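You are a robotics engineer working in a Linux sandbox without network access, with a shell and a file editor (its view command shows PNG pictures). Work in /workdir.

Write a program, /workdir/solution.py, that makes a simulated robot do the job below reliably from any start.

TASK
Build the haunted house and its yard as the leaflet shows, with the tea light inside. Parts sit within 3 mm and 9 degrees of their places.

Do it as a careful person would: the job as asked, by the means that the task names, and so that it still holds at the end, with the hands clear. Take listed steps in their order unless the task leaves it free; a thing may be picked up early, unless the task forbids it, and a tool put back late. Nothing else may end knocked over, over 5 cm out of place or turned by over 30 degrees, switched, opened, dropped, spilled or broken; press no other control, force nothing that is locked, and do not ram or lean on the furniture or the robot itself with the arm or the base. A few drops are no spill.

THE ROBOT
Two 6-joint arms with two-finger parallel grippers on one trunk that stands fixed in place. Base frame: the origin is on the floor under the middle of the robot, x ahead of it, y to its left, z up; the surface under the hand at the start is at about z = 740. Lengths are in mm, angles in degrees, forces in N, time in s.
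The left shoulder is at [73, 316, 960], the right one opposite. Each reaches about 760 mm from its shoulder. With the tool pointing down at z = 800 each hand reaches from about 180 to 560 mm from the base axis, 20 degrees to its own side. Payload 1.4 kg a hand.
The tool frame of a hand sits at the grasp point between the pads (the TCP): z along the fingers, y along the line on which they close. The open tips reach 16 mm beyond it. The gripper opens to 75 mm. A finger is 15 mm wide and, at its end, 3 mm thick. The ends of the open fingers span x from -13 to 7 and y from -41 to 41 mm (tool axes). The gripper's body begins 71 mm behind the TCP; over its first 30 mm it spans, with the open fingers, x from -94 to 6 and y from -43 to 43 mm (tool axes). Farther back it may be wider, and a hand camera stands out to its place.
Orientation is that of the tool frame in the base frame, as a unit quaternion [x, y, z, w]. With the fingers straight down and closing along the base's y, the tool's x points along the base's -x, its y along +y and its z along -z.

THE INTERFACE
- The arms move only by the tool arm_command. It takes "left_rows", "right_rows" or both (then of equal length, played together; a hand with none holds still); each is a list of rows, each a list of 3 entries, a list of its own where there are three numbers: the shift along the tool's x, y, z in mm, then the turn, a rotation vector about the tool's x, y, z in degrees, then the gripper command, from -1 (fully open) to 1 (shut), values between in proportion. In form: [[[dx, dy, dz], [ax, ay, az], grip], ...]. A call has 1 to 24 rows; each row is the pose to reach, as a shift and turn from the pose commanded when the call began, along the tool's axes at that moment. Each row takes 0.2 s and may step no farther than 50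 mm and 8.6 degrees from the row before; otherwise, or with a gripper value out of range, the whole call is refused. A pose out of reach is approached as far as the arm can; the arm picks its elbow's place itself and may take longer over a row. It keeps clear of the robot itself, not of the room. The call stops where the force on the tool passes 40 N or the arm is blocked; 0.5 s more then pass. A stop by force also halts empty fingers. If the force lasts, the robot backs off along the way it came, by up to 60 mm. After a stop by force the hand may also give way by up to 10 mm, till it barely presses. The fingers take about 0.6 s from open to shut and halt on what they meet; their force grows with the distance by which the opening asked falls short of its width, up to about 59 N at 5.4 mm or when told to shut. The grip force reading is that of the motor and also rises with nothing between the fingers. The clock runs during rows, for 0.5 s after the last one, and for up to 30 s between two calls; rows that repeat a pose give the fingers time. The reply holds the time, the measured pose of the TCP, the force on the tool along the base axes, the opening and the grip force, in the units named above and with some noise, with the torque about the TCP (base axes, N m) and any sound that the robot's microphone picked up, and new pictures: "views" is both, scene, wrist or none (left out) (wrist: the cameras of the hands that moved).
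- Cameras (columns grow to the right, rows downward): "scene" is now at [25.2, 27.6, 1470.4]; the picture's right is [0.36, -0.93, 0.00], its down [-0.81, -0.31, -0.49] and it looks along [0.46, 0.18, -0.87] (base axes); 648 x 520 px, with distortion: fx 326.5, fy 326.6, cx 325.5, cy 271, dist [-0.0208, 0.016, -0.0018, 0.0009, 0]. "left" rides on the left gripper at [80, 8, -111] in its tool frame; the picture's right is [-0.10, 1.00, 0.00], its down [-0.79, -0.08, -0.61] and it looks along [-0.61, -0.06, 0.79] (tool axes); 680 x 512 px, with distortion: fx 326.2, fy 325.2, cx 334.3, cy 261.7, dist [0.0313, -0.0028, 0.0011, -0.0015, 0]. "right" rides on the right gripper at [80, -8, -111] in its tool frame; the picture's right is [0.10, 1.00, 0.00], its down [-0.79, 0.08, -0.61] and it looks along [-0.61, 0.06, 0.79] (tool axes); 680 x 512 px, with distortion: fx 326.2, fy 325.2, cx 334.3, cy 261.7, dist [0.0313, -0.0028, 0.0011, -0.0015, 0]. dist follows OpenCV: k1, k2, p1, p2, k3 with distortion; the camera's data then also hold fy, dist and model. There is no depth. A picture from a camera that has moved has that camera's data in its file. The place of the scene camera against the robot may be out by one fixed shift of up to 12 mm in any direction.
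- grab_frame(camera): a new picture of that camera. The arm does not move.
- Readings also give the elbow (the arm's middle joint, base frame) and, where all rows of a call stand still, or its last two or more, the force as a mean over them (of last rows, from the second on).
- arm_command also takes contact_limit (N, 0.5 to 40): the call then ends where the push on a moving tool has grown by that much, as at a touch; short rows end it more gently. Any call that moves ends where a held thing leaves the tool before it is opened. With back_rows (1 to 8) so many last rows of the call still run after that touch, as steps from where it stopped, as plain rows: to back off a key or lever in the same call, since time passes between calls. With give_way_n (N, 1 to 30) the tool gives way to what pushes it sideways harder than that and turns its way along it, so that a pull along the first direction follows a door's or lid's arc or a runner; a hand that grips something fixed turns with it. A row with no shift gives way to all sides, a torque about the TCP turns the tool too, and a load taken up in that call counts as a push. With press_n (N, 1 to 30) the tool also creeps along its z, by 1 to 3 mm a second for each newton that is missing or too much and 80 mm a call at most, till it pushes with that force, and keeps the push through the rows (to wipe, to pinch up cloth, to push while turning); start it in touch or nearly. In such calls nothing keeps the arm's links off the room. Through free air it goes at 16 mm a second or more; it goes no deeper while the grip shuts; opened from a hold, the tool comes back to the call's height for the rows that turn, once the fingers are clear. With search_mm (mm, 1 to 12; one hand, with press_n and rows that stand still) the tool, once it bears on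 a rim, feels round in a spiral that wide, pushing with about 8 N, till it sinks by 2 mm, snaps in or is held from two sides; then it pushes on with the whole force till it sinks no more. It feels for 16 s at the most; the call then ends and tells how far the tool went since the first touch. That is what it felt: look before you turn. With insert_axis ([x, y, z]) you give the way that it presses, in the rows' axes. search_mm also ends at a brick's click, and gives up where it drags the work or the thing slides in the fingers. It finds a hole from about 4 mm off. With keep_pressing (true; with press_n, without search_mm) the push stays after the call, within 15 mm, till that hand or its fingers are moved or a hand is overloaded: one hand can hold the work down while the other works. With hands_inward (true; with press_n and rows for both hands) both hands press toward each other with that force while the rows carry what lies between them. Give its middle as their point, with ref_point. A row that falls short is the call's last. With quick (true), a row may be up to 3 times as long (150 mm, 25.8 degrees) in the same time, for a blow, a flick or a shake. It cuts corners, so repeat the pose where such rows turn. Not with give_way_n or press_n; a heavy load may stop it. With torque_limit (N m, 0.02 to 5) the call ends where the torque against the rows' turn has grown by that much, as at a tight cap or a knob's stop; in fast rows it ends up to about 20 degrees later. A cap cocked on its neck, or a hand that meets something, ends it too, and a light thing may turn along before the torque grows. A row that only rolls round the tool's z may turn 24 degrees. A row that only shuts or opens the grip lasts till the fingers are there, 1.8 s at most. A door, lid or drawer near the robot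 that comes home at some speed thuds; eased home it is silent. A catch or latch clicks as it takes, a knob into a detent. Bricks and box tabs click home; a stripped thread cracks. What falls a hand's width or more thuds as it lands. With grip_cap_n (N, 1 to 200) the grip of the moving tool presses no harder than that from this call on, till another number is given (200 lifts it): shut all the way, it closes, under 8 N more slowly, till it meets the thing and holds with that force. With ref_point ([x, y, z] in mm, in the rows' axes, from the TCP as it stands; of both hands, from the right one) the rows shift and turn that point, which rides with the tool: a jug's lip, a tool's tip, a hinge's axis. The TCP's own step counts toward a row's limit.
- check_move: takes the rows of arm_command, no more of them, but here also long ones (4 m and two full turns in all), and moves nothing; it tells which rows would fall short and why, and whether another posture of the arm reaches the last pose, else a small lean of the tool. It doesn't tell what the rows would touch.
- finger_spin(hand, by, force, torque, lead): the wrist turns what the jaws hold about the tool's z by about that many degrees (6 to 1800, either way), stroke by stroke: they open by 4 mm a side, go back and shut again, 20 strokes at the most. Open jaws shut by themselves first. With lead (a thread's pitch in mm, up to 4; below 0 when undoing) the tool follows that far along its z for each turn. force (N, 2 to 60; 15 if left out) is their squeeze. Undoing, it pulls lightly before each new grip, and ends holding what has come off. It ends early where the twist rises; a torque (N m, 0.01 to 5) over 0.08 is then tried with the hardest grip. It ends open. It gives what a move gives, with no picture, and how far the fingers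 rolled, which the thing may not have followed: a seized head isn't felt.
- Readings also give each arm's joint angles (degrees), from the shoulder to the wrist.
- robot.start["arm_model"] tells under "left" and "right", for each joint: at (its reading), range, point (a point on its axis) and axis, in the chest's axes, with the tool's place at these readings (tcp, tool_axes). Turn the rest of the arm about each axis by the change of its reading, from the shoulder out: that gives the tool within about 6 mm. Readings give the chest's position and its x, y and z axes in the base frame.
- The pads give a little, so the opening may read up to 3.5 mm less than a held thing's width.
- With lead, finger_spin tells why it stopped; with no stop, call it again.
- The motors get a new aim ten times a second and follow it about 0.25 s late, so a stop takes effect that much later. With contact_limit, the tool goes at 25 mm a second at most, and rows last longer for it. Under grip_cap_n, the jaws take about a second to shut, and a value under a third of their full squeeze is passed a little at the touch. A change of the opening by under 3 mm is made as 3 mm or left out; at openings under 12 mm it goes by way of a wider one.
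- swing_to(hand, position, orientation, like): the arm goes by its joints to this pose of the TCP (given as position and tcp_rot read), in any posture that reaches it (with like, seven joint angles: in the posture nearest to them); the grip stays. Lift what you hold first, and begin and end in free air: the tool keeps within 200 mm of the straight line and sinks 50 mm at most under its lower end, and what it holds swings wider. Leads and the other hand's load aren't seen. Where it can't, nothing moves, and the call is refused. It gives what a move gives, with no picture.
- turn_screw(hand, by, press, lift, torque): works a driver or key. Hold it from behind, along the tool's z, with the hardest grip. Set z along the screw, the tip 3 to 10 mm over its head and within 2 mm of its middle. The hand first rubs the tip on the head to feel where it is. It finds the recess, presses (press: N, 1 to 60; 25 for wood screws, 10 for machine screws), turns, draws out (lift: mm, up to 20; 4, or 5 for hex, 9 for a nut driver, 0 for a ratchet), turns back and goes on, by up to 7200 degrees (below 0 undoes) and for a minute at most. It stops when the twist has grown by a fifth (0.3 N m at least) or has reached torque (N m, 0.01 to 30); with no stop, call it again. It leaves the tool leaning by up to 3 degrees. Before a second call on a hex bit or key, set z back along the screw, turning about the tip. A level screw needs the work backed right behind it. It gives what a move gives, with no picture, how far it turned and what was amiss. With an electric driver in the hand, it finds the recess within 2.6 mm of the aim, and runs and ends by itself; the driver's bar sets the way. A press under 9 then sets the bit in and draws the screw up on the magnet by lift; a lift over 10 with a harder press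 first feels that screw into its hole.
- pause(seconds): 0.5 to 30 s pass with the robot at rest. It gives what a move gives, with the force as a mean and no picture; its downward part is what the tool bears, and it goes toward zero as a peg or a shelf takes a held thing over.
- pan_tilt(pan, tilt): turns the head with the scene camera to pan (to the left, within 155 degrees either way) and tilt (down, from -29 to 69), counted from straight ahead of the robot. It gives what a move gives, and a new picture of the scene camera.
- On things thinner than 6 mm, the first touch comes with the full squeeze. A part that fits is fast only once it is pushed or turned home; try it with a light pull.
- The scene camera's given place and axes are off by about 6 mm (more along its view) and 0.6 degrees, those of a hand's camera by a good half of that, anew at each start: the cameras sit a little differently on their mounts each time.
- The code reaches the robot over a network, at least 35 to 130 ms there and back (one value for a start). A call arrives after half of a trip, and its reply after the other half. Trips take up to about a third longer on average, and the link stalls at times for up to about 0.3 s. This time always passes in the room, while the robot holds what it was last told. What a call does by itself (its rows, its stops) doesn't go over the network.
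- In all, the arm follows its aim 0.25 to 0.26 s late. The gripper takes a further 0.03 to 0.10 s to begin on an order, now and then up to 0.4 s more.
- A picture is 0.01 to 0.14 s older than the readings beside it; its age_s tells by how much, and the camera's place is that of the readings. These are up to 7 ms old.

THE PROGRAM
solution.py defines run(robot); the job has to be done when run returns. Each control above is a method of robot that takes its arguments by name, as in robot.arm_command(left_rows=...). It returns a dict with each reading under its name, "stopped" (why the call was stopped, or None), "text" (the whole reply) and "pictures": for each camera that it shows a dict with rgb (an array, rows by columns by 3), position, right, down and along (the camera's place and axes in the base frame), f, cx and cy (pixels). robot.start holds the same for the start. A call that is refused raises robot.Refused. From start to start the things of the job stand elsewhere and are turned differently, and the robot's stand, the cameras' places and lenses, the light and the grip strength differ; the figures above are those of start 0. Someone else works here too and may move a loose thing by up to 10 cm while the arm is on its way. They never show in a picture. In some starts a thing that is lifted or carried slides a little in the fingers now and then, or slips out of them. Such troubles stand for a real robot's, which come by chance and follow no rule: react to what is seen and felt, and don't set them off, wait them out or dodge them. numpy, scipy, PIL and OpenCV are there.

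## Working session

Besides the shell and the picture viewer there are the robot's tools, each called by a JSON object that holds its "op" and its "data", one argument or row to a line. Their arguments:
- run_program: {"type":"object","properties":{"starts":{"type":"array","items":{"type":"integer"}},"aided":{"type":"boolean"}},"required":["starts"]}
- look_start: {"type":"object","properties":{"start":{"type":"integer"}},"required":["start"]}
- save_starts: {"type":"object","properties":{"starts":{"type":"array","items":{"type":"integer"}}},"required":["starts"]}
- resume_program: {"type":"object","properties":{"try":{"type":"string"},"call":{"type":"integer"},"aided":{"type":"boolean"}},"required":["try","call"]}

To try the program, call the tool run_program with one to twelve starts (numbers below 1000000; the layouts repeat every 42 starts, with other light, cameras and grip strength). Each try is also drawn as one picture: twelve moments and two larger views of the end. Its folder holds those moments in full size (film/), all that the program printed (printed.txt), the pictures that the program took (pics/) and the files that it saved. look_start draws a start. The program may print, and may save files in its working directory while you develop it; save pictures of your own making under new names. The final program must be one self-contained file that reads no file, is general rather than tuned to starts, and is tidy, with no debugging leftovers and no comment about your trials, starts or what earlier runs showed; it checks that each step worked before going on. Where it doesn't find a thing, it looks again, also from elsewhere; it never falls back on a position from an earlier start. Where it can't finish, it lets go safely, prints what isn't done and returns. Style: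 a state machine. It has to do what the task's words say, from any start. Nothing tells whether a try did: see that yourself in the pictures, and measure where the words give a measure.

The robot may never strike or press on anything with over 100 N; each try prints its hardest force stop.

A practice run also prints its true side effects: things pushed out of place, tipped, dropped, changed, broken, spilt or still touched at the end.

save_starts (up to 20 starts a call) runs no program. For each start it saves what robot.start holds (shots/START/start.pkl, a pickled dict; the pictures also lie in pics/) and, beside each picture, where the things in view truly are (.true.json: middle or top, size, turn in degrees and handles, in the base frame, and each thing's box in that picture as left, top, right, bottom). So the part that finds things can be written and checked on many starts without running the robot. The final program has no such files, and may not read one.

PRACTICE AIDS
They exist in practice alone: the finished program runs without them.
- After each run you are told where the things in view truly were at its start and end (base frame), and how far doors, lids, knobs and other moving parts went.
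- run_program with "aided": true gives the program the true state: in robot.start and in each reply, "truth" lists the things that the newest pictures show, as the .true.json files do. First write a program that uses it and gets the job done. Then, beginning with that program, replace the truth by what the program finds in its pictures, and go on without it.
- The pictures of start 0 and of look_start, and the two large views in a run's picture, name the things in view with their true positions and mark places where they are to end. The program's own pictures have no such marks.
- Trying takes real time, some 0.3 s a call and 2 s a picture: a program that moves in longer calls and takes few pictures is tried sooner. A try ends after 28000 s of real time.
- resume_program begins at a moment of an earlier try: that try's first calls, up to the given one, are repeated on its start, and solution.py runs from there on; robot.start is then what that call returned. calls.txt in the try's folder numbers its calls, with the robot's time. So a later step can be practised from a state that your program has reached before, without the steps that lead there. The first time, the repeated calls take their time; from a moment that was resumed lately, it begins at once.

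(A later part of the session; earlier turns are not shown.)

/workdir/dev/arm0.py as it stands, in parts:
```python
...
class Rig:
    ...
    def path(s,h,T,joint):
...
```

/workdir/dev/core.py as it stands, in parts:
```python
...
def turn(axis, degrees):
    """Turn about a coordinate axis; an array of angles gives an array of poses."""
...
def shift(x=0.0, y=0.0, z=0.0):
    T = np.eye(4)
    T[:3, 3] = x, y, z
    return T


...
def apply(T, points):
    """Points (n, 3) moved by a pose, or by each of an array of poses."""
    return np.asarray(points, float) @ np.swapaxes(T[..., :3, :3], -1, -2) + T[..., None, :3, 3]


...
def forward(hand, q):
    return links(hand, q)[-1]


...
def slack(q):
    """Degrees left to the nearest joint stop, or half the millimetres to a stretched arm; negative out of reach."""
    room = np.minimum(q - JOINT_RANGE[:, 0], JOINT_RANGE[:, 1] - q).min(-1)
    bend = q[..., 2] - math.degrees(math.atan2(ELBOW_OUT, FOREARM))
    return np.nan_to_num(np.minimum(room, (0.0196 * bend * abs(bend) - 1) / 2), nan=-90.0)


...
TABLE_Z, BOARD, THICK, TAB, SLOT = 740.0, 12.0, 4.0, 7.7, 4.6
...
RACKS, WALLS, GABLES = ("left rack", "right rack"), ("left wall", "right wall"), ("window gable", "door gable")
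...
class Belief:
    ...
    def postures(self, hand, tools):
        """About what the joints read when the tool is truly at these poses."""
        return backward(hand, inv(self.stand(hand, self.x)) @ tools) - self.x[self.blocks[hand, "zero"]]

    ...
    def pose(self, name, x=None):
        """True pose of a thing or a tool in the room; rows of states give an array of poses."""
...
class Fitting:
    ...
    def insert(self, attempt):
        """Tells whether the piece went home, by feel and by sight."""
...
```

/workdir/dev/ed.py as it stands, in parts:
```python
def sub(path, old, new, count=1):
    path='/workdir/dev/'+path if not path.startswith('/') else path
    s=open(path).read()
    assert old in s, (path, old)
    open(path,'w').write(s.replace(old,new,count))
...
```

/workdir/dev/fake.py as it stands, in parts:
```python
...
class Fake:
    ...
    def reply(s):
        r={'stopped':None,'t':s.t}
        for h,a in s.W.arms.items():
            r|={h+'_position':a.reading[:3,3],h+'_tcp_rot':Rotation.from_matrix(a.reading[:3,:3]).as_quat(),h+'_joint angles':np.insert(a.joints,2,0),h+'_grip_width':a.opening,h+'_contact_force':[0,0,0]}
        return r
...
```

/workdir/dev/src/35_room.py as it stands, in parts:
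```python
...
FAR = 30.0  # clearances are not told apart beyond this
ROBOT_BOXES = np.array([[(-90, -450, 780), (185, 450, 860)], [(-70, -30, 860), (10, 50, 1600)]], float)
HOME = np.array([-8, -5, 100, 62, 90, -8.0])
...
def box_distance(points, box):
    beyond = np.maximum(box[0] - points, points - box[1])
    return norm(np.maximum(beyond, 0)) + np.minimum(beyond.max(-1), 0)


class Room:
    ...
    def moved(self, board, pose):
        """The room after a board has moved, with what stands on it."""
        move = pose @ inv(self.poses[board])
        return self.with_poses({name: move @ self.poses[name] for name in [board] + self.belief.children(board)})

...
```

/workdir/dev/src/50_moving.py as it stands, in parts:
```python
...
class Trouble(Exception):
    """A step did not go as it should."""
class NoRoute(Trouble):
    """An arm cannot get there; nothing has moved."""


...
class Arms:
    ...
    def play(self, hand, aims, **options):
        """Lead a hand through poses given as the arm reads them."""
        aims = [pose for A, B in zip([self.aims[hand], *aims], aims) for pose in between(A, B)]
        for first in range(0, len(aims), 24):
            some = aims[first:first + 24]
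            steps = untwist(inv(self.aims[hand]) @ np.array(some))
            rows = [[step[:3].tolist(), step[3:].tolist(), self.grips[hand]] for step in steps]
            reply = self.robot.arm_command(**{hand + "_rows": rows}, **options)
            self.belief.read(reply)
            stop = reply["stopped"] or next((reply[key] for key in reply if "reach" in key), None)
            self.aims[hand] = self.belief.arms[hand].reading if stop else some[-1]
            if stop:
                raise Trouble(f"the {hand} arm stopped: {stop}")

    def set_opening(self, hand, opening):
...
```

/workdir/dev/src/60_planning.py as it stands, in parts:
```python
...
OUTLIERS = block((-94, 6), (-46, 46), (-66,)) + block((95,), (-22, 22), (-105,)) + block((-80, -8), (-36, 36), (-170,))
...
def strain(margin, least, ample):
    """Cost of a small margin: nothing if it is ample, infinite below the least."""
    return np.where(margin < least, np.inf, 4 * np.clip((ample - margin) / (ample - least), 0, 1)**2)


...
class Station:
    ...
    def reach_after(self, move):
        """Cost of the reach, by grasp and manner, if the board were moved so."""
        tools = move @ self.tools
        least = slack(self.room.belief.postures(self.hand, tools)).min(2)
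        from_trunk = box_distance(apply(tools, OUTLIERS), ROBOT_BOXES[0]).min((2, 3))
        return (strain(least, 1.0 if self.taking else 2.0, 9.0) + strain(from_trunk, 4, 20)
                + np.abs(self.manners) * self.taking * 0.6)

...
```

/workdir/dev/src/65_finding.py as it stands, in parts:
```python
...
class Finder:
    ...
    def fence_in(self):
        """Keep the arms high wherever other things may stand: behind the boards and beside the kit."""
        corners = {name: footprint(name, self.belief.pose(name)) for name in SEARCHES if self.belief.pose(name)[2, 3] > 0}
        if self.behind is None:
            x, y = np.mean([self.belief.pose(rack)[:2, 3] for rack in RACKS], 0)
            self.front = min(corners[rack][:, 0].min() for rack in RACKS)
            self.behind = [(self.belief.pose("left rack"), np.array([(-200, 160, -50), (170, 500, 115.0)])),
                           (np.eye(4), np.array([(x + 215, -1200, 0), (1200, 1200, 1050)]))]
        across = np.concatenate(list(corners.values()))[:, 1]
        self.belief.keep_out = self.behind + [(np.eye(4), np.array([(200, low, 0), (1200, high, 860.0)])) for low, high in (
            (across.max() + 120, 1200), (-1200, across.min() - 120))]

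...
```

```bash
cd /workdir/dev; cat harness.py plan.py why.py fake.py hooks.py show.py runs.py lg; cat ../tmp/plan.txt | cut -c1-220
```

```text
"""development only: counts calls, logs fits and steps, saves checkpoints"""
import os; os.environ['OMP_NUM_THREADS']='1'; os.environ['OPENBLAS_NUM_THREADS']='1'
from load import *
import traceback, functools, resource
cv2.setNumThreads(1)
LOG=[None]; NOW=[0.0,0]
def log(*a):
    if LOG[0] is None: LOG[0]=open('log.txt','a',buffering=1)
    print(f'{NOW[0]:6.1f} #{NOW[1]}',*a,file=LOG[0])
core.print=lambda *a:(log('PRINT',*a),print(f'{NOW[0]:.0f}',*a))
def r1(v): return '['+' '.join(f'{x:.1f}' for x in v)+']'
class Counted:
    def __init__(s,robot,n=0): s._r=robot; s.n=n; s.start=robot.start; s.Refused=robot.Refused; s.last=robot.start; s.log=[]; s.seen={}; s.note(robot.start)
    def note(s,r):
        for x in r.get('truth') or []:
            key=(x['name'],*x['centre'],x.get('yaw'),x.get('tilt'))
            if key not in s.seen and NOW[0]>=0: s.seen[key]=1; log('      TRUTH',x['name'],x['centre'],'yaw',x.get('yaw'),'tilt',x.get('tilt'))
    def __getattr__(s,k):
        f=getattr(s._r,k)
        def g(*a,**kw):
            r=f(*a,**kw); s.n+=1; s.last=r; NOW[:]=r.get('t',NOW[0]),s.n; s.note(r)
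            s.log.append((s.n,k,kw,{a:b for a,b in r.items() if a not in('pictures','text')}))
            for key in r:
                if 'sound' in key and r[key]: log('      SOUND',r[key])
            return r
        return g
def save(obj,name):
    class P(pickle.Pickler):
        def persistent_id(s,o): return 'robot' if isinstance(o,Counted) else None
    P(open(name,'wb')).dump(obj)
def restore(name,robot):
    class U(pickle.Unpickler):
        def persistent_load(s,p): return robot
    return U(open(name,'rb')).load()
def wrap(cls,name):
    def deco(g):
        f=getattr(cls,name); setattr(cls,name,lambda self,*a,**k:g(f,self,*a,**k))
    return deco
@wrap(Eyes,'take')
def _(f,self,camera):
    p=f(self,camera); p.n=self.robot.n; p.state=(self.belief.x.copy(),); return p
@wrap(Eyes,'thing')
def _(f,self,picture,name,*a,**k):
    self.label=name
    try: return f(self,picture,name,*a,**k)
    finally: self.label='fingers'
@wrap(Eyes,'match')
def _(f,self,picture,edges,relation,*a,**k):
    T0=relation(self.belief.x); fit=f(self,picture,edges,relation,*a,**k); label=getattr(self,'label','fingers')
    if fit is not None:
        fit.info=(picture,edges,label,untwist(inv(T0)@fit.pose))
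        log(f'        ({picture.camera[0]} {label}: sh {fit.share:.2f} am {fit.amount:.0f} su {fit.surprise:.0f} d {r1(fit.info[3])})')
    return fit
@wrap(Eyes,'accept')
def _(f,self,fit):
    if fit is not None:
        picture,edges,label,d=fit.info; n=getattr(picture,'n',NOW[1])
        log(f'      {picture.camera[0]} {label}: {"ok" if fit else "NO"} sh {fit.share:.2f} am {fit.amount:.0f} su {fit.surprise:.0f} d {r1(d)}')
        picture.marks=getattr(picture,'marks',[])+[(picture.project(apply(fit.pose,edges.points)).astype(np.float32),bool(fit),label)]
        pickle.dump((picture.camera,picture.marks),open(f'fit_{n:04d}.pkl','wb'))
    return f(self,fit)
@wrap(Arms,'play')
def _(f,self,hand,aims,**k):
    try: return f(self,hand,aims,**k)
    finally:
        a=self.belief.arms[hand]; F=JOB[0].fitting; who=sys._getframe(2).f_code.co_name+'<'+sys._getframe(3).f_code.co_name
        extra=''
        if STATE[0] is State.FIT and F.side==hand and F.hand.holds():
            extra='state '+r1(F.state())
            if F.manner:
                edge,draw,_,_=hooking(F.name,F.spot.joint,F.manner); e=apply(inv(F.seat()@shift(z=F.spot.stroke))@self.belief.pose(F.name),[edge])[0]-edge; extra+=' edge '+r1(e*(1,draw,1))
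        log(f'    {hand[0]} {who} rows {len(aims)} lag {r1(self.aims[hand][:3,3]-a.reading[:3,3])} w {a.opening:.1f} F {r1(a.force)} {extra}')
@wrap(Finder,'offset')
def _(f,self,picture,name):
    o=f(self,picture,name); log('    offset',name,None if o is None else r1(o)); return o
JOB=[None]; STATE=[None]
def drive(robot,prepare=None,limit=1e9,resume=None):
    R=Counted(robot); state=State.SURVEY
    if resume: J,state,R.n=restore(resume,R); J.belief.read(robot.start)
    else: J=Job(R)
    JOB[0]=J
    if prepare: state=prepare(J) or state
    try:
        while state is not State.END:
            if state in (State.PLAN,State.ARRANGE,State.CARRY,State.INSPECT): save((J,state,R.n),f'ck_{R.n:04d}.pkl')
            if NOW[0]>limit and state in (State.PLAN,State.RECOVER,State.ARRANGE): state=State.FINISH
            STATE[0]=state; log(state.name,J.current(),f'cpu {time.process_time():.0f}'); new=J.step(state)
            if state in (State.PLAN,State.ARRANGE) and new is State.PICK:
                h=J.hop; log('  hop',h.start.name,h.start.hand,f'grasp {h.index} cost {h.cost:.1f}','to place' if h.end.spot is LEAFLET[h.start.name] else f'to stop {h.end.spot.board} {r1(h.end.spot.place[:2,3])}')
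            if state in (State.SURVEY,State.CALIBRATE,State.ARRANGE):
                for n in SEARCHES: T=J.belief.pose(n); log('  at',n,r1(T[:3,3]),f'yaw {heading(T):.1f} tilt {tilt_of(T):.1f}')
            state=new
    except Exception:
        log(traceback.format_exc()); print(traceback.format_exc()[-600:])
    pickle.dump(R.log,open('calls.pkl','wb'))
    log('end rss',resource.getrusage(resource.RUSAGE_SELF).ru_maxrss//1024,'cpu',time.process_time())
"""planning only: pieces are teleported"""
from fake import *
def plan(k,seed=0,show=False):
    R=Fake(k,seed); J=R.job=Job(R); B=J.belief; W=R.W; B.x[:len(W.x)-W.x.size]=B.x[:0]
    for key in B.blocks:
        if isinstance(key,tuple): B.x[B.blocks[key]]=W.x[W.blocks[key]]
    for n in SEARCHES: B.put(n,None,W.pose(n),[1]*6)
    for h in SIDE: B.arms[h].joints=PARKED; B.arms[h].reading=forward(h,PARKED)
    J.finder.fence_in(); P=J.planner; t0=time.process_time(); notes=[]; b0=B.pose('base'); todo=list(J.todo)
    def do(h):
        B.put(h.start.name,h.end.spot.board,h.end.pose,[1]*6); J.spots[h.start.name]=h.end.spot
    def short(n): return ''.join(w[0] for w in n.split()[:-1])+n.split()[-1][:5]
    try:
        for _ in range(8):
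            sl=P.arrangement(todo,J.finder.front)
            if sl is None: break
            board,goal,hop=sl.board,sl.goal,sl.handle
            for n in P.swept(sl): do(P.next_hop(n,[],aside=True)); notes.append('aside:'+short(n))
            if P.swept(sl): notes.append('STILL')
            d=goal[:2,3]-B.pose(board)[:2,3]; notes.append(f'{short(board)}({d[0]:.0f},{d[1]:.0f},{heading(inv(B.pose(board))@goal):.0f};{hop.cost:.0f})'); B.put(board,None,goal,[1]*6); P.slid[board]+=1
    except Trouble as e: notes.append('FAIL '+str(e))
    t1=time.process_time()
    for name in todo:
        for i in range(4):
            try:
                o=P.in_the_way(name); h=P.next_hop(o or name,[],aside=bool(o)); do(h)
            except Trouble as e: notes.append('FAIL:'+short(name)); break
            if h.end.spot is LEAFLET[name]:
                if 4<h.start.grasps[h.index].width and name not in LOOSE: notes.append('E:'+short(name))
                if h.cost>6: notes.append(f'{short(name)}={h.cost:.0f}')
                break
            notes.append(('aside:'+short(o)) if o else f'stop:{short(name)}{h.cost:.0f}')
    print(f'{k:2d} base {b0[0,3]:.0f},{b0[1,3]:.0f},{heading(b0):.0f} front {J.finder.front:.0f} cpu {t1-t0:.0f}+{time.process_time()-t1:.0f}',*notes,flush=True)
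    return J
if __name__=='__main__':
    for a in sys.argv[1:]: plan(int(a))
"""why.py K name... : why a piece has no way"""
from plan import *
import core
def explain(J,name):
    W=Ways(Room(J.belief),J.spots,name)
    for tag,sts in (('src',W.source),('goal',W.goal)):
        for s in sts:
            tools=s.tools; sl=slack(s.room.belief.postures(s.hand,tools)).min(2).max(1); tr=box_distance(apply(tools,OUTLIERS),ROBOT_BOXES[0]).min((2,3)).max(1)
            ok=np.flatnonzero(np.isfinite(s.reach.min(1)))
            for i in ok: s.measure(i)
            good=np.flatnonzero(np.isfinite(s.costs()))
            p=(s.board@s.pose)[:3,3]
            print(f'   {name} {tag} {s.hand[0]} at {p[0]:.0f},{p[1]:.0f},{heading(s.board@s.pose):.0f} bestslack {sl.max():.0f} n(slack) {(sl>2).sum()} reach {len(ok)} good {good.tolist()[:14]}')
    st=list(W.stops()); print('   stops',len(st))
_nh=Planner.next_hop
def nh(self,name,tried,aside=False):
    try: return _nh(self,name,tried,aside)
    except Trouble:
        class J: belief=self.belief; spots=self.spots
        explain(J,name); raise
Planner.next_hop=nh
if 'noslide' in sys.argv: Planner.arrangement=lambda *a:None
for a in sys.argv[1:]:
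    if a.isdigit(): plan(int(a))
"""offline stand-in for the robot: kinematics only, eyes answer from the truth"""
import os; os.environ['OMP_NUM_THREADS']='1'; os.environ['OPENBLAS_NUM_THREADS']='1'
from load import *
cv2.setNumThreads(1)
class Refused(Exception): pass
class Fake:
    Refused=Refused
    def __init__(s,k,seed=0):
        s.start=pickle.load(open(f'/workdir/shots/{k}/start.pkl','rb')); s.rng=np.random.default_rng(k+100*seed)
        W=s.W=Belief(); W.read(s.start); W.x=np.sqrt(np.diag(W.P))*np.clip(s.rng.normal(size=len(W.x)),-2,2)
        for h in SIDE: W.x[W.blocks[h,'wobble']]=0
        F,rel=pickle.load(open(f'/workdir/dev/lay/{k}.pkl','rb'))
        if k in (23,40): rel=pickle.load(open('/workdir/dev/lay/0.pkl','rb'))[1]
        for n in BOARDS: W.put(n,None,F[n],[0]*6)
        for n,sp in STOCK.items(): W.put(n,sp.board,sp.place,[0]*6)
        for n in LOOSE:
            T=F['right rack']@rel[n]; W.put(n,None,flat(*T[:2,3],752,heading(T)),[0]*6)
        s.cmd={h:W.arms[h].reading for h in SIDE}; s.t=0; s.calls=0; s.pics=0; s.held={h:None for h in SIDE}; s.job=None; s.hits={}; s.events=[]
    def reply(s):
        r={'stopped':None,'t':s.t}
        for h,a in s.W.arms.items():
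            r|={h+'_position':a.reading[:3,3],h+'_tcp_rot':Rotation.from_matrix(a.reading[:3,:3]).as_quat(),h+'_joint angles':np.insert(a.joints,2,0),h+'_grip_width':a.opening,h+'_contact_force':[0,0,0]}
        return r
    def place(s,h,T):
        q=backward(h,T)
        if slack(q)<-1.5: return False
        s.W.arms[h].reading,s.W.arms[h].joints=T,q; return True
    def arm_command(s,left_rows=None,right_rows=None,**o):
        h,rows=('left',left_rows) if left_rows else ('right',right_rows); W=s.W; c0=s.cmd[h]; a=W.arms[h]; last=c0; extra={}
        assert 1<=len(rows)<=24
        state=s.job.state.name; tools=[]
        for d,w,g in rows:
            T=c0@twist([*d,*w]); dd,aa=gap(last,T); assert dd<=50 and aa<=8.6 and -1<=g<=1,(dd,aa,g); last=T; s.cmd[h]=T
            qc=backward(h,T); q=np.clip(a.joints,qc-STICTION,qc+STICTION)
            if slack(qc)<-1.5 or not s.place(h,forward(h,q)): extra={'reach':'short'}; s.cmd[h]=a.reading; break
            n=s.held[h]; f=s.job.fitting
            if n and state=='FIT':
                seat=W.pose(f.spot.board)@f.pose; e=untwist(inv(seat)@W.pose(n))
                if e[2]<f.spot.stroke-.5:
                    e[2]=max(e[2],f.spot.stroke-1.5 if abs(e[3])>6 else 0); e[:2]=0
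                    s.place(h,forward(h,W.posture(h,seat@twist(e)@inv(W.local(n))))) or s.events.append('clamp')
            want=(1-g)*37.5
            if g==1 and not n and a.opening>1:
                H=s.job.hand; e=untwist(inv(W.pose(h))@W.pose(H.name)@H.grasp.pose)
                if H.name=='tea light': e[3:]=0
                if norm(e[:3])<9 and norm(e[3:])<9:
                    n=s.held[h]=H.name; a.opening=H.grasp.width-.8
                    if state=='ARRANGE' and n!='base': n=s.held[h]=W.things[n].parent
                    W.attach(n,h,[0]*6)
                else: s.events.append(f'missed {H.name} {e}')
            if n and g<1:
                s.held[h]=None; T=W.pose(n)
                if n in BOARDS: W.put(n,None,flat(*T[:2,3],752,heading(T)),[0]*6)
                elif f is not None and state=='FIT':
                    if n=='tea light': W.put(n,f.spot.board,f.pose,[0]*6)
                    else:
                        e=gap(W.pose(f.spot.board)@f.pose,T)
                        if e[0]>4 or e[1]>5: s.events.append(f'released off {n} {e}')
                        W.put(n,f.spot.board,f.pose,[0]*6)
                else: s.events.append(f'let go {n}'); W.attach(n,None,[0]*6)
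            if not s.held[h]: a.opening=want
            tools.append(W.pose(h))
        if tools and s.held[h] not in BOARDS:
            R=Room(W); tools=np.array(tools); fine=s.job.arms.fine
            if fine and s.held[h]: R.loads[h]=[]
            if s.held[h] and state=='ARRANGE': R.loads[h]=[]
            skip=[s.held[h]] if s.held[h] else []
            c=R.clearance(h,tools,skip=skip).min()
            if c<(-0.5 if fine else 1.5):
                pts=apply(tools,R.skin(h,a.opening)).reshape(-1,3); d={n:R.distances(pts,[m for m in R.poses if m!=n]).min() for n in R.poses if n not in skip+R.loads[h]}
                d['arm']=R.from_other_arm(h,tools).min(); who=min(d,key=d.get)
                k=f'{state} {s.job.current()} {h[0]} {"fine" if fine else "travel"} {who if d[who]<c+1 else "?"}'; s.hits[k]=round(min(float(c),s.hits.get(k,9)),1)
        s.t+=0.2*len(rows)+0.6; s.calls+=1
        return s.reply()|extra
    def grab_frame(s,camera): s.t+=.15; s.calls+=1; s.pics+=1; return {'pictures':{camera:s.start['pictures'][camera]}}
    def pan_tilt(s,pan,tilt): s.t+=1.5; return s.grab_frame('scene')
_thing=Eyes.thing; _travel=Arms.travel
def thing(self,picture,name,*a,**k):
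    self.label=name
    try: return _thing(self,picture,name,*a,**k)
    finally: self.label=None
def true_in_camera(W,picture,name,T):
    best=None
    if name is None: return inv(W.mount(picture.camera))
    cands=[inv(W.camera(picture))@W.pose(n) for n in (ROOFS if name in ROOFS else [name])]
    best=min(cands,key=lambda C:gap(C,T)[0])
    if name=='tea light':
        best=best@turn(2,heading(inv(best)@T))
    return best
def match(self,picture,edges,relation,least_share,floor=None):
    T,H,prior=self.belief.predict(relation); self.robot.t+=0.15
    if len(edges)<12 or edges.in_picture(picture,T)[2].sum()<8: return None
    d=untwist(inv(T)@true_in_camera(self.robot.W,picture,getattr(self,'label',None),T))
    _,nn,w=edges.in_picture(picture,T); J=np.einsum('ni,nia->na',nn,pixel_jacobian(picture,edges,T)); info=(J.T*w*0.7/(0.35+w.sum()/300))@J
    if floor is not None: info=info@inv(np.eye(6)+np.diag(np.square(floor))@info)
    cov=inv(info+inv(prior)); est=cov@info@d; su=est@inv(prior)@est; px=np.sqrt(((J@(d-est))**2).mean())
    ok=su<60 and px<1.5
    return Fit(T@twist(est),cov,0.9 if ok else 0.3,w.sum(),su,ok,(relation,H,prior))
def likely(self,picture,name,area,level,yaws,count,apart):
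    W=self.robot.W; self.robot.t+=1
    P=[self.belief.camera(picture)@inv(W.camera(picture))@W.pose(n) for n in (ROOFS if name in ROOFS else [name])]
    return [flat(*T[:2,3],level,heading(T)) for T in P]
def travel(self,*a,**k):
    self.fine=False
    try: return _travel(self,*a,**k)
    finally: self.fine=True
Eyes.thing,Eyes.match,Eyes.likely_poses,Arms.travel=thing,match,likely,travel
def simulate(k,seed=0,verbose=False):
    R=Fake(k,seed); J=R.job=Job(R); state=State.SURVEY; t0=time.process_time(); notes=[]; cpu=Counter()
    while state is not State.END:
        J.state=state; t=time.process_time(); new=J.step(state); cpu[state.name]+=time.process_time()-t
        if state is State.PICK and new is State.CARRY and J.hop.end.spot is not LEAFLET[J.hop.end.name]: notes.append('stop:'+J.hop.end.name)
        if state is State.PICK and new is State.CARRY and J.hop.cost>9: notes.append(f'{J.hop.end.name}:{J.hop.cost:.0f}')
        if verbose and state.name in ('PLAN','ARRANGE','SURVEY','FINISH'): print(f'{R.t:6.0f} {time.process_time()-t0:5.0f} {state.name} {J.current()}',(J.hop.start.hand,round(float(J.hop.cost),1),int(J.hop.index)) if state is State.PLAN and J.hop else '',flush=True)
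        state=new
    F=pickle.load(open(f'lay/{k}.pkl','rb'))[0]
    moved={n:untwist(inv(F[n])@R.W.pose(n))[[0,1,5]].round().astype(int).tolist() for n in BOARDS if gap(F[n],R.W.pose(n))[0]>3}
    print(f'== {k}: t {R.t:.0f} cpu {time.process_time()-t0:.0f} calls {R.calls} pics {R.pics} moved {moved} {notes} hits {R.hits} {dict(Counter(R.events))}',{a:round(b) for a,b in cpu.items() if b>3} if verbose else '',flush=True)
    return R,J
if __name__=='__main__':
    for a in sys.argv[1:]:
        if a!='-v': simulate(int(a),verbose='-v' in sys.argv)
import sys,re,glob
for run in sorted(glob.glob(f'/workdir/runs/{sys.argv[1]}')):
    name=None; line=''; last=''; hop=''
    for l in open(run+'/log.txt'):
        m=re.search(r'hop (.*) (left|right) grasp (\d+) cost \S+ (.*)',l)
        if m: name=m[1]; hop=f'{m[2][0]}{m[3]}'+('' if 'place' in m[4] else 'S')
        e=re.search(r'#(\d+).* (\w+)<(\w+) rows.*state \[(.*?)\](?: edge \[(.*?)\])?',l)
        if not e: continue
        if name=='tea light' and 'tea' not in sys.argv: continue
        if not e[5]: continue
        if e[3] in('hover','settle'): last=e[5]; n=e[1]
        elif e[3] in('hook','wiggle','press_home'):
            if not line: line=f'{run[-7:].split("t")[-1]:>2}#{n} {name[:12]:12} {hop:5} [{last}]'
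            line+=f' {e[3][0]}[{e[5]}]' if e[3]=='hook' else f' {e[3][0]}{e[5].split()[2]}'
        elif line and e[3] in('back_out','let_go'): print(line,'OK' if e[3]=='let_go' else 'FAIL'); line=''
"""show.py RUN_DIR_PREFIX n[:x,y,w] ... : the program's pictures with the fitted edges"""
import sys,cv2,glob,pickle,re,numpy as np
from mont import grid
run=sorted(glob.glob(f'/workdir/runs/{sys.argv[1]}'))[-1]
calls=[l.split() for l in open(run+'/calls.txt')]
pics=sorted(glob.glob(run+'/pics/*.png'))
ims=[]
for a in sys.argv[2:]:
    if '=' in a: continue
    n,*crop=a.split(':'); n=int(n)
    try: cam,marks=pickle.load(open(f'{run}/fit_{n:04d}.pkl','rb'))
    except FileNotFoundError: marks=[]
    f=[p for p in pics if not p.split('/')[-1].startswith('000')][[int(c[0]) for c in calls if c[-1] in('grab_frame','pan_tilt')].index(n)]
    im=cv2.imread(f)[...,::-1]
    if crop and crop[0]=='a' or (crop and crop[0][0].isalpha()):
        P=np.concatenate([m[0] for m in marks if crop[0]=='a' or crop[0] in m[2]]); c=(P.min(0)+P.max(0))/2; w=int(max(np.ptp(P[:,0]),np.ptp(P[:,1])*4/3)*1.3+70); x,y=int(c[0]-w/2),int(c[1]-w*3/8)
    elif crop: x,y,w=map(int,crop[0].split(','))
    else: x,y,w=0,0,680
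    k=720/w; im=cv2.warpAffine(im,np.array([[k,0,-x*k+(k-1)/2],[0,k,-y*k+(k-1)/2]]),(720,540),flags=cv2.INTER_CUBIC)
    if 'plain=1' not in sys.argv:
      for px,ok,label in marks:
        for u,v in ((px-(x,y))*k+(k-1)/2).round().astype(int):
            if 0<=u<719 and 0<=v<539: im[v:v+2-(k<1.5),u:u+2-(k<1.5)]=(0,255,0) if ok else (255,0,0)
    cv2.putText(im,str(n),(5,20),0,0.7,(255,255,0),2); ims.append(im)
grid(ims,2 if 1<len(ims)<5 else min(3,len(ims)),scale=1 if len(ims)<5 else 0.72)
from harness import *
import harness
harness.LOG[0]=open('/dev/null','w')
class Run:
    def __init__(s,pat):
        s.dir=sorted(glob.glob(f'/workdir/runs/{pat}'))[-1]; s.calls={c[0]:c for c in pickle.load(open(s.dir+'/calls.pkl','rb'))}
        s.grabs=[n for n,c in s.calls.items() if c[1] in('grab_frame','pan_tilt')]
        s.pics=[p for p in sorted(glob.glob(s.dir+'/pics/*.png')) if not p.split('/')[-1].startswith('000')]
        s.cks=sorted(int(p[-8:-4]) for p in glob.glob(s.dir+'/ck_*.pkl'))
    def job(s,n,after=False):
        k=min([c for c in s.cks if c>=n]) if after else max([c for c in s.cks if c<=n] or s.cks[:1])
        class R: n=0; Refused=Exception
        return restore(f'{s.dir}/ck_{k:04d}.pkl',R())[0]
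    def pic(s,n): return load_pic(s.pics[s.grabs.index(n)])
    def at(s,n,after=False):
        J=s.job(n,after); [J.belief.read(s.calls[i][3]) for i in range(max(1,n-8),n+1)]; p=s.pic(n); d=os.getcwd(); os.chdir('/tmp')
        J.eyes.find(p,'base',BOARD_MOVES); os.chdir(d); return J,p,J.belief.camera(p)
def line(im,p,cam,pts,col,k=1):
    P=np.concatenate([np.linspace(a,b,60) for a,b in zip(pts,pts[1:])]); c=apply(inv(cam),P); px=p.project(c)
    for (u,v),z in zip(px,c[:,2]):
        if z>20 and 0<=u<p.size[0] and 0<=v<p.size[1]: cv2.circle(im,(int(u*k),int(v*k)),1,col,-1)
#!/usr/bin/env python3
"""lg RUN [a b] [-f fits] [-m moves] [-t truth] [-c cands] [-g regex]"""
import sys,re,glob
A=sys.argv[1:]; g=None
if '-g' in A: i=A.index('-g'); g=A[i+1]; del A[i:i+2]
fl=''.join(a[1:] for a in A if a[0]=='-'); A=[a for a in A if a[0]!='-']
run=sorted(glob.glob(f'/workdir/runs/{A[0]}'))[-1]; a,b=(int(A[1]),int(A[2])) if len(A)>2 else (0,99999)
for l in open(run+'/log.txt'):
    m=re.match(r' *([\d.]+) #(\d+)( +)(.*)',l)
    if not m: print(l.rstrip()); continue
    t,n,ind,s=m.groups(); n=int(n)
    if not a<=n<=b: continue
    if g: 
        if not re.search(g,s): continue
    elif s.startswith('('):
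        if 'c' not in fl: continue
    elif s.startswith('TRUTH'):
        if 't' not in fl: continue
    elif re.match(r'. .*: (ok|NO) ',s):
        if 'f' not in fl and ': NO' not in s or 'fingers: ok' in s: continue
    elif re.match(r'[lr] \S+<',s):
        if 'm' not in fl: continue
        s=re.sub(r' rows (\d+)',r'x\1',s)
        if 'F' not in fl: s=re.sub(r' F \[.*?\]','',s)
        if 'l' not in fl: s=re.sub(r' lag \[.*?\]','',s)
    elif s.startswith('at '):
        if 'a' not in fl: continue
    print(f'{float(t):.0f}#{n}',s.strip()[:170])
 0 base 504,149,-89 front 290 cpu 24+4 base(-90,20,-10;3) stop:ridge10 stop:pumpk5 stop:ghost5
 1 base 390,17,-93 front 162 cpu 28+4 FAIL:wgable FAIL:ridge stop:lrboard9 FAIL:bat
 2 base 486,149,-90 front 263 cpu 56+5 base(-120,0,10;3) FAIL:rrboard stop:pumpk5 stop:ghost6
 3 base 503,67,-86 front 338 cpu 32+12 lrack(-38,-15,0;1) stop:tlight8 stop:wgable7 lrboard=7 stop:ftree9 stop:pumpk5
 4 base 425,60,-90 front 219 cpu 8+7 stop:wgable10 stop:rrboard9 stop:ftree5 stop:pumpk5
 5 base 450,129,-177 front 316 cpu 70+8 lrack(-38,0,-6;1) base(-30,-20,0;2) FAIL:lrboard FAIL:pumpk stop:ghost8 stop:rgrave10 E:rgrave stop:lfence8
 6 base 425,60,-90 front 225 cpu 5+4 stop:wgable6 stop:ftree5 stop:pumpk5
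 7 base 406,-34,-88 front 227 cpu 7+6 stop:lrboard9 stop:ftree5 stop:pumpk5
 8 base 475,10,-90 front 290 cpu 6+6 stop:wgable9 stop:lrboard9 stop:ftree5 stop:pumpk6
 9 base 478,8,-89 front 276 cpu 30+7 aside:rrboard base(-90,0,-0;2) stop:lrboard8 stop:rrboard8 stop:ftree6 stop:pumpk5
10 base 525,110,-90 front 328 cpu 21+3 base(-120,0,-10;2) stop:pumpk5
11 base 500,45,10 front 323 cpu 83+10 aside:rrboard base(-120,0,10;2) stop:rrboard9 stop:ghost5 FAIL:lgrave stop:rgrave9 E:rgrave
12 base 392,64,-95 front 290 cpu 6+5 stop:ftree5 stop:pumpk5
13 base 383,63,-87 front 215 cpu 5+6 stop:pumpk5 stop:ghost6
14 base 586,-40,-89 front 369 cpu 40+5 lrack(-38,-15,6;1) rrack(-38,15,-6;1) FAIL:tlight FAIL:wgable FAIL:dgable FAIL:lrboard stop:rrboard10 FAIL:bat FAIL:ftree stop:ttree7 stop:ghost6
15 base 389,52,-88 front 282 cpu 6+6 stop:ftree6 stop:pumpk5 ghost=7
16 base 496,60,-85 front 291 cpu 32+6 base(-90,20,-10;3) tlight=7 stop:lrboard9 stop:ftree5 stop:pumpk5 stop:ghost6
17 base 447,68,-87 front 220 cpu 14+6 FAIL:wgable stop:ridge10 FAIL:ftree stop:pumpk5
18 base 465,15,10 front 340 cpu 55+6 lrack(-38,0,0;1) base(-60,0,0;2) stop:rrboard10 stop:ghost6 FAIL:lgrave E:rgrave
19 base 457,163,-94 front 286 cpu 6+6 wgable=8 stop:ridge10 stop:pumpk5 stop:ghost5
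20 base 498,3,-88 front 271 cpu 28+6 aside:lrboard base(-90,0,0;3) stop:ftree6 stop:pumpk5
21 base 455,167,-89 front 240 cpu 43+5 base(-60,20,-10;3) FAIL:ridge stop:pumpk5 stop:ghost5
22 base 535,162,-92 front 337 cpu 19+8 lrack(-38,-15,-0;1) stop:tlight9 FAIL:wgable stop:ridge11 stop:lrboard9 FAIL:ftree stop:pumpk6 lgrave=7 FAIL:lfence
23 base 303,15,94 front 190 cpu 29+2 FAIL:tlight FAIL:ridge FAIL:bat
24 base 443,115,178 front 289 cpu 100+10 aside:lrboard base(-30,-20,-0;2) FAIL:lrboard aside:lrboard aside:lrboard aside:lrboard aside:lrboard aside:lrboard aside:lrboard aside:lrboard aside:lrboard FAIL:pumpk stop:ghost
25 base 383,-49,-5 front 233 cpu 75+5 aside:rrboard base(-60,0,-0;2) FAIL:ghost
26 base 425,-40,-90 front 232 cpu 40+8 aside:rrboard base(-30,0,10;3) stop:lrboard8 stop:rrboard10 stop:ftree5
27 base 394,65,-90 front 180 cpu 49+3 base(0,0,-10;4) stop:wgable7 FAIL:ridge FAIL:bat
28 base 551,16,-96 front 339 cpu 50+5 lrack(-38,-15,6;1) base(-90,0,10;4) stop:lrboard8 stop:ftree5 stop:ghost6
29 base 491,109,-95 front 279 cpu 42+3 base(-90,20,0;4) FAIL:rrboard stop:pumpk5
30 base 470,119,-89 front 267 cpu 26+4 aside:rrboard base(-60,0,-0;2) stop:pumpk5 stop:ghost6
31 base 539,-42,4 front 311 cpu 62+11 aside:rrboard base(-150,-20,-0;2) stop:ftree14 E:ftree ftree=7 stop:ghost10 E:rgrave
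32 base 454,108,-91 front 263 cpu 10+12 stop:tlight9 stop:ridge9 stop:ftree5 stop:pumpk5
33 base 488,5,-91 front 336 cpu 6+6 stop:wgable11 dgable=6 stop:lrboard8 stop:ftree5 stop:pumpk6 stop:ghost6
34 base 471,51,-92 front 267 cpu 5+4 stop:wgable9 stop:ftree5 stop:pumpk5
35 base 410,11,-81 front 224 cpu 8+8 stop:lrboard10 stop:ftree8
36 base 500,109,-89 front 286 cpu 28+5 aside:rrboard base(-90,0,-10;4) stop:lrboard8 stop:pumpk5 stop:ghost6
37 base 491,167,-87 front 275 cpu 23+3 base(-120,-20,-10;3) stop:pumpk5
38 base 508,-2,-89 front 278 cpu 24+4 base(-90,20,10;3) stop:lrboard8 stop:ftree6
39 base 458,12,-89 front 271 cpu 4+4 stop:lrboard8 stop:ftree5 stop:pumpk5 stop:ghost6
40 base 443,22,-91 front 286 cpu 5+5 stop:lrboard8 stop:ftree5 stop:pumpk5 stop:ghost6
41 base 525,110,-90 front 318 cpu 15+2 base(-120,0,0;3) stop:pumpk5
```

```bash
cd /workdir/dev; cat > /tmp/e1.py <<'EOF'
import sys; sys.path.insert(0,'/workdir/dev')
from ed import *
sub('src/35_room.py','[[(-90, -450, 780), (185, 450, 860)],','[[(-90, -450, 790), (170, 450, 866)],')
sub('src/60_planning.py','''        tools = move @ self.tools
        least = slack(self.room.belief.postures(self.hand, tools)).min(2)
        from_trunk = box_distance(apply(tools, OUTLIERS), ROBOT_BOXES[0]).min((2, 3))
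        return (strain(least, 1.0 if self.taking else 2.0, 9.0) + strain(from_trunk, 4, 20)
''','''        postures = self.room.belief.postures(self.hand, move @ self.tools)
        least = slack(postures).min(2)
        from_trunk = box_distance(apply(forward(self.hand, np.nan_to_num(postures)), OUTLIERS), ROBOT_BOXES[0]).min((2, 3))
        return (strain(least, 1.0 if self.taking else 2.0, 9.0) + strain(from_trunk, 9, 26)
''')
sub('src/50_moving.py','''            stop = reply["stopped"] or next((reply[key] for key in reply if "reach" in key), None)
            self.aims[hand] = self.belief.arms[hand].reading if stop else some[-1]
            if stop:
                raise Trouble(f"the {hand} arm stopped: {stop}")
''','''            short = next((reply[key] for key in reply if "reach" in key), None)
            self.aims[hand] = self.belief.arms[hand].reading if short or reply["stopped"] else some[-1]
            if short:
                raise NoRoute(f"the {hand} arm fell short: {short}")
            if reply["stopped"]:
                raise Trouble(f"the {hand} arm stopped: {reply['stopped']}")
''')
sub('src/50_moving.py','"""An arm cannot get there; nothing has moved."""','"""An arm cannot get there; it has touched nothing."""')
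sub('src/65_finding.py','''            self.behind = [(self.belief.pose("left rack"), np.array([(-200, 160, -50), (170, 500, 115.0)])),
                           (np.eye(4), np.array([(x + 215, -1200, 0), (1200, 1200, 1050)]))]
''','''            foot = max(x + 185, corners["base"][:, 0].max() + 35)
            self.behind = [(self.belief.pose("left rack"), np.array([(-200, 170, -50), (170, 500, 115.0)])),
                           (shift(foot, 0, TABLE_Z) @ turn(1, 25), np.array([(0, -1200, 0), (600, 1200, 330.0)]))]
''')
sub('src/65_finding.py','x, y = np.mean([self.belief.pose(rack)[:2, 3] for rack in RACKS], 0)','x = np.mean([self.belief.pose(rack)[0, 3] for rack in RACKS])')
EOF
python3 /tmp/e1.py; cat ed.py build.sh; grep -h -o "stopped.\{0,200\}" ../runs/01[5-7]*/printed.txt | sort | uniq -c | sort -rn | head; python3 - <<'EOF'
import pickle,json
for k in (0,11,22):
    s=pickle.load(open(f'/workdir/shots/{k}/start.pkl','rb'))
    print(k,list(s.keys()))
import glob
for f in sorted(glob.glob('/workdir/shots/0/pics/*scene*.true.json')):
    d=json.load(open(f)); 
    for t in (d if isinstance(d,list) else d.get('things',d)): print({a:b for a,b in t.items() if a!='box'})
EOF
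```

```text
def sub(path, old, new, count=1):
    path='/workdir/dev/'+path if not path.startswith('/') else path
    s=open(path).read()
    assert old in s, (path, old)
    open(path,'w').write(s.replace(old,new,count))
def cut(path, first, nxt, new):
    """replace from the line starting with `first` up to the one starting with `nxt`"""
    path='/workdir/dev/'+path if not path.startswith('/') else path
    s=open(path).read(); a=s.index(first); b=s.index(nxt,a+1) if nxt else len(s)
    open(path,'w').write(s[:a]+new+s[b:])
#!/bin/bash
# concatenates the sources into core.py
cd /workdir/dev
python - <<'PY'
import glob,re
parts=[open(f).read().strip('\n') for f in sorted(glob.glob('src/*.py'))]
open('core.py','w').write('\n\n\n'.join(parts)+'\n')
PY
      1 stopped: stopped in row 6 (left hand): the force on the tool passed its limit at 40 N (the readings are from after the stop); the commanded pose is now the measured one
      1 stopped: row 19 (row 19: the arm would meet the other arm; short by 24.0 mm and 4.0 degrees)
      1 stopped': None, 'text': 'left hand would fall short: row 10, 11 (row 10: the arm would meet the other arm; short by 9.0 mm and 0.0 degrees; another posture of the arm reaches the last pose)\nright hand would
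      1 stopped': None, 'text': "left hand would fall short: row 14, 15, 16, 17, 18, 19, 20, 21, 22, 23, 24 (row 14: the arm would meet the robot's body; short by 6.0 mm and 0.0 degrees; no clear posture reaches the
0 ['stopped', 'text', 't', 'left_position', 'left_tcp_rot', 'left_contact_force', 'left_moment', 'left_grip_width', 'left_gripper_force', 'left_joint angles', 'left_elbow', 'right_position', 'right_tcp_rot', 'right_contact_force', 'right_moment', 'right_grip_width', 'right_gripper_force', 'right_joint angles', 'right_elbow', 'chest position', 'chest axes', 'head pan, tilt', 'pictures', 'arm_model']
11 ['stopped', 'text', 't', 'left_position', 'left_tcp_rot', 'left_contact_force', 'left_moment', 'left_grip_width', 'left_gripper_force', 'left_joint angles', 'left_elbow', 'right_position', 'right_tcp_rot', 'right_contact_force', 'right_moment', 'right_grip_width', 'right_gripper_force', 'right_joint angles', 'right_elbow', 'chest position', 'chest axes', 'head pan, tilt', 'pictures', 'arm_model']
22 ['stopped', 'text', 't', 'left_position', 'left_tcp_rot', 'left_contact_force', 'left_moment', 'left_grip_width', 'left_gripper_force', 'left_joint angles', 'left_elbow', 'right_position', 'right_tcp_rot', 'right_contact_force', 'right_moment', 'right_grip_width', 'right_gripper_force', 'right_joint angles', 'right_elbow', 'chest position', 'chest axes', 'head pan, tilt', 'pictures', 'arm_model']
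{'name': 'yard base', 'centre': [504.0, 149.0, 746.0], 'size': [228.0, 220.0, 12.0], 'yaw': -89.0, 'tilt': 0, 'foot_top_z': [740.0, 752.0]}
{'name': 'side wall', 'centre': [386.0, 512.0, 783.0], 'size': [108.0, 4.0, 78.0], 'yaw': -90.0, 'tilt': 0, 'foot_top_z': [744.0, 822.0]}
{'name': 'side wall', 'centre': [385.0, 376.0, 783.0], 'size': [108.0, 4.0, 78.0], 'yaw': -90.0, 'tilt': 0, 'foot_top_z': [744.0, 822.0]}
{'name': 'window gable', 'centre': [545.0, 375.0, 805.0], 'size': [108.0, 4.0, 123.0], 'yaw': -90.0, 'tilt': 0, 'foot_top_z': [744.0, 867.0]}
{'name': 'door gable', 'centre': [546.0, 511.0, 805.0], 'size': [108.0, 4.0, 123.0], 'yaw': -90.0, 'tilt': 0, 'foot_top_z': [744.0, 867.0]}
{'name': 'chimney ridge', 'centre': [321.0, 499.0, 775.0], 'size': [127.0, 4.0, 63.0], 'yaw': -90.0, 'tilt': 0, 'foot_top_z': [744.0, 807.0]}
{'name': 'bat cutout', 'centre': [320.0, 364.0, 765.0], 'size': [74.0, 4.0, 42.0], 'yaw': -90.0, 'tilt': 0, 'foot_top_z': [744.0, 786.0]}
{'name': 'forked tree', 'centre': [461.0, 503.0, 800.0], 'size': [69.0, 4.0, 111.0], 'yaw': -90.0, 'tilt': 0, 'foot_top_z': [744.0, 855.0]}
{'name': 'tall tree', 'centre': [460.0, 383.0, 805.0], 'size': [64.0, 4.0, 122.0], 'yaw': -90.0, 'tilt': 0, 'foot_top_z': [744.0, 866.0]}
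{'name': 'gravestone cutout', 'centre': [465.0, -10.0, 768.0], 'size': [27.0, 4.0, 48.0], 'yaw': -90.0, 'tilt': 0, 'foot_top_z': [744.0, 792.0]}
{'name': 'gravestone cutout', 'centre': [465.0, -145.0, 768.0], 'size': [27.0, 4.0, 48.0], 'yaw': -90.0, 'tilt': 0, 'foot_top_z': [744.0, 792.0]}
{'name': 'ghost cutout', 'centre': [465.0, -80.0, 777.0], 'size': [52.0, 4.0, 66.0], 'yaw': -90.0, 'tilt': 0, 'foot_top_z': [744.0, 810.0]}
{'name': 'yard pumpkin', 'centre': [465.0, -213.0, 770.0], 'size': [50.0, 4.0, 52.0], 'yaw': -90.0, 'tilt': 0, 'foot_top_z': [744.0, 796.0]}
{'name': 'picket fence', 'centre': [535.0, -55.0, 767.0], 'size': [73.0, 4.0, 47.0], 'yaw': -90.0, 'tilt': 0, 'foot_top_z': [744.0, 791.0]}
{'name': 'picket fence', 'centre': [535.0, -175.0, 767.0], 'size': [73.0, 4.0, 47.0], 'yaw': -90.0, 'tilt': 0, 'foot_top_z': [744.0, 791.0]}
{'name': 'roof board', 'centre': [310.0, -12.0, 763.0], 'size': [74.0, 104.0, 20.0], 'yaw': 175.0, 'tilt': 0, 'foot_top_z': [753.0, 773.0]}
```

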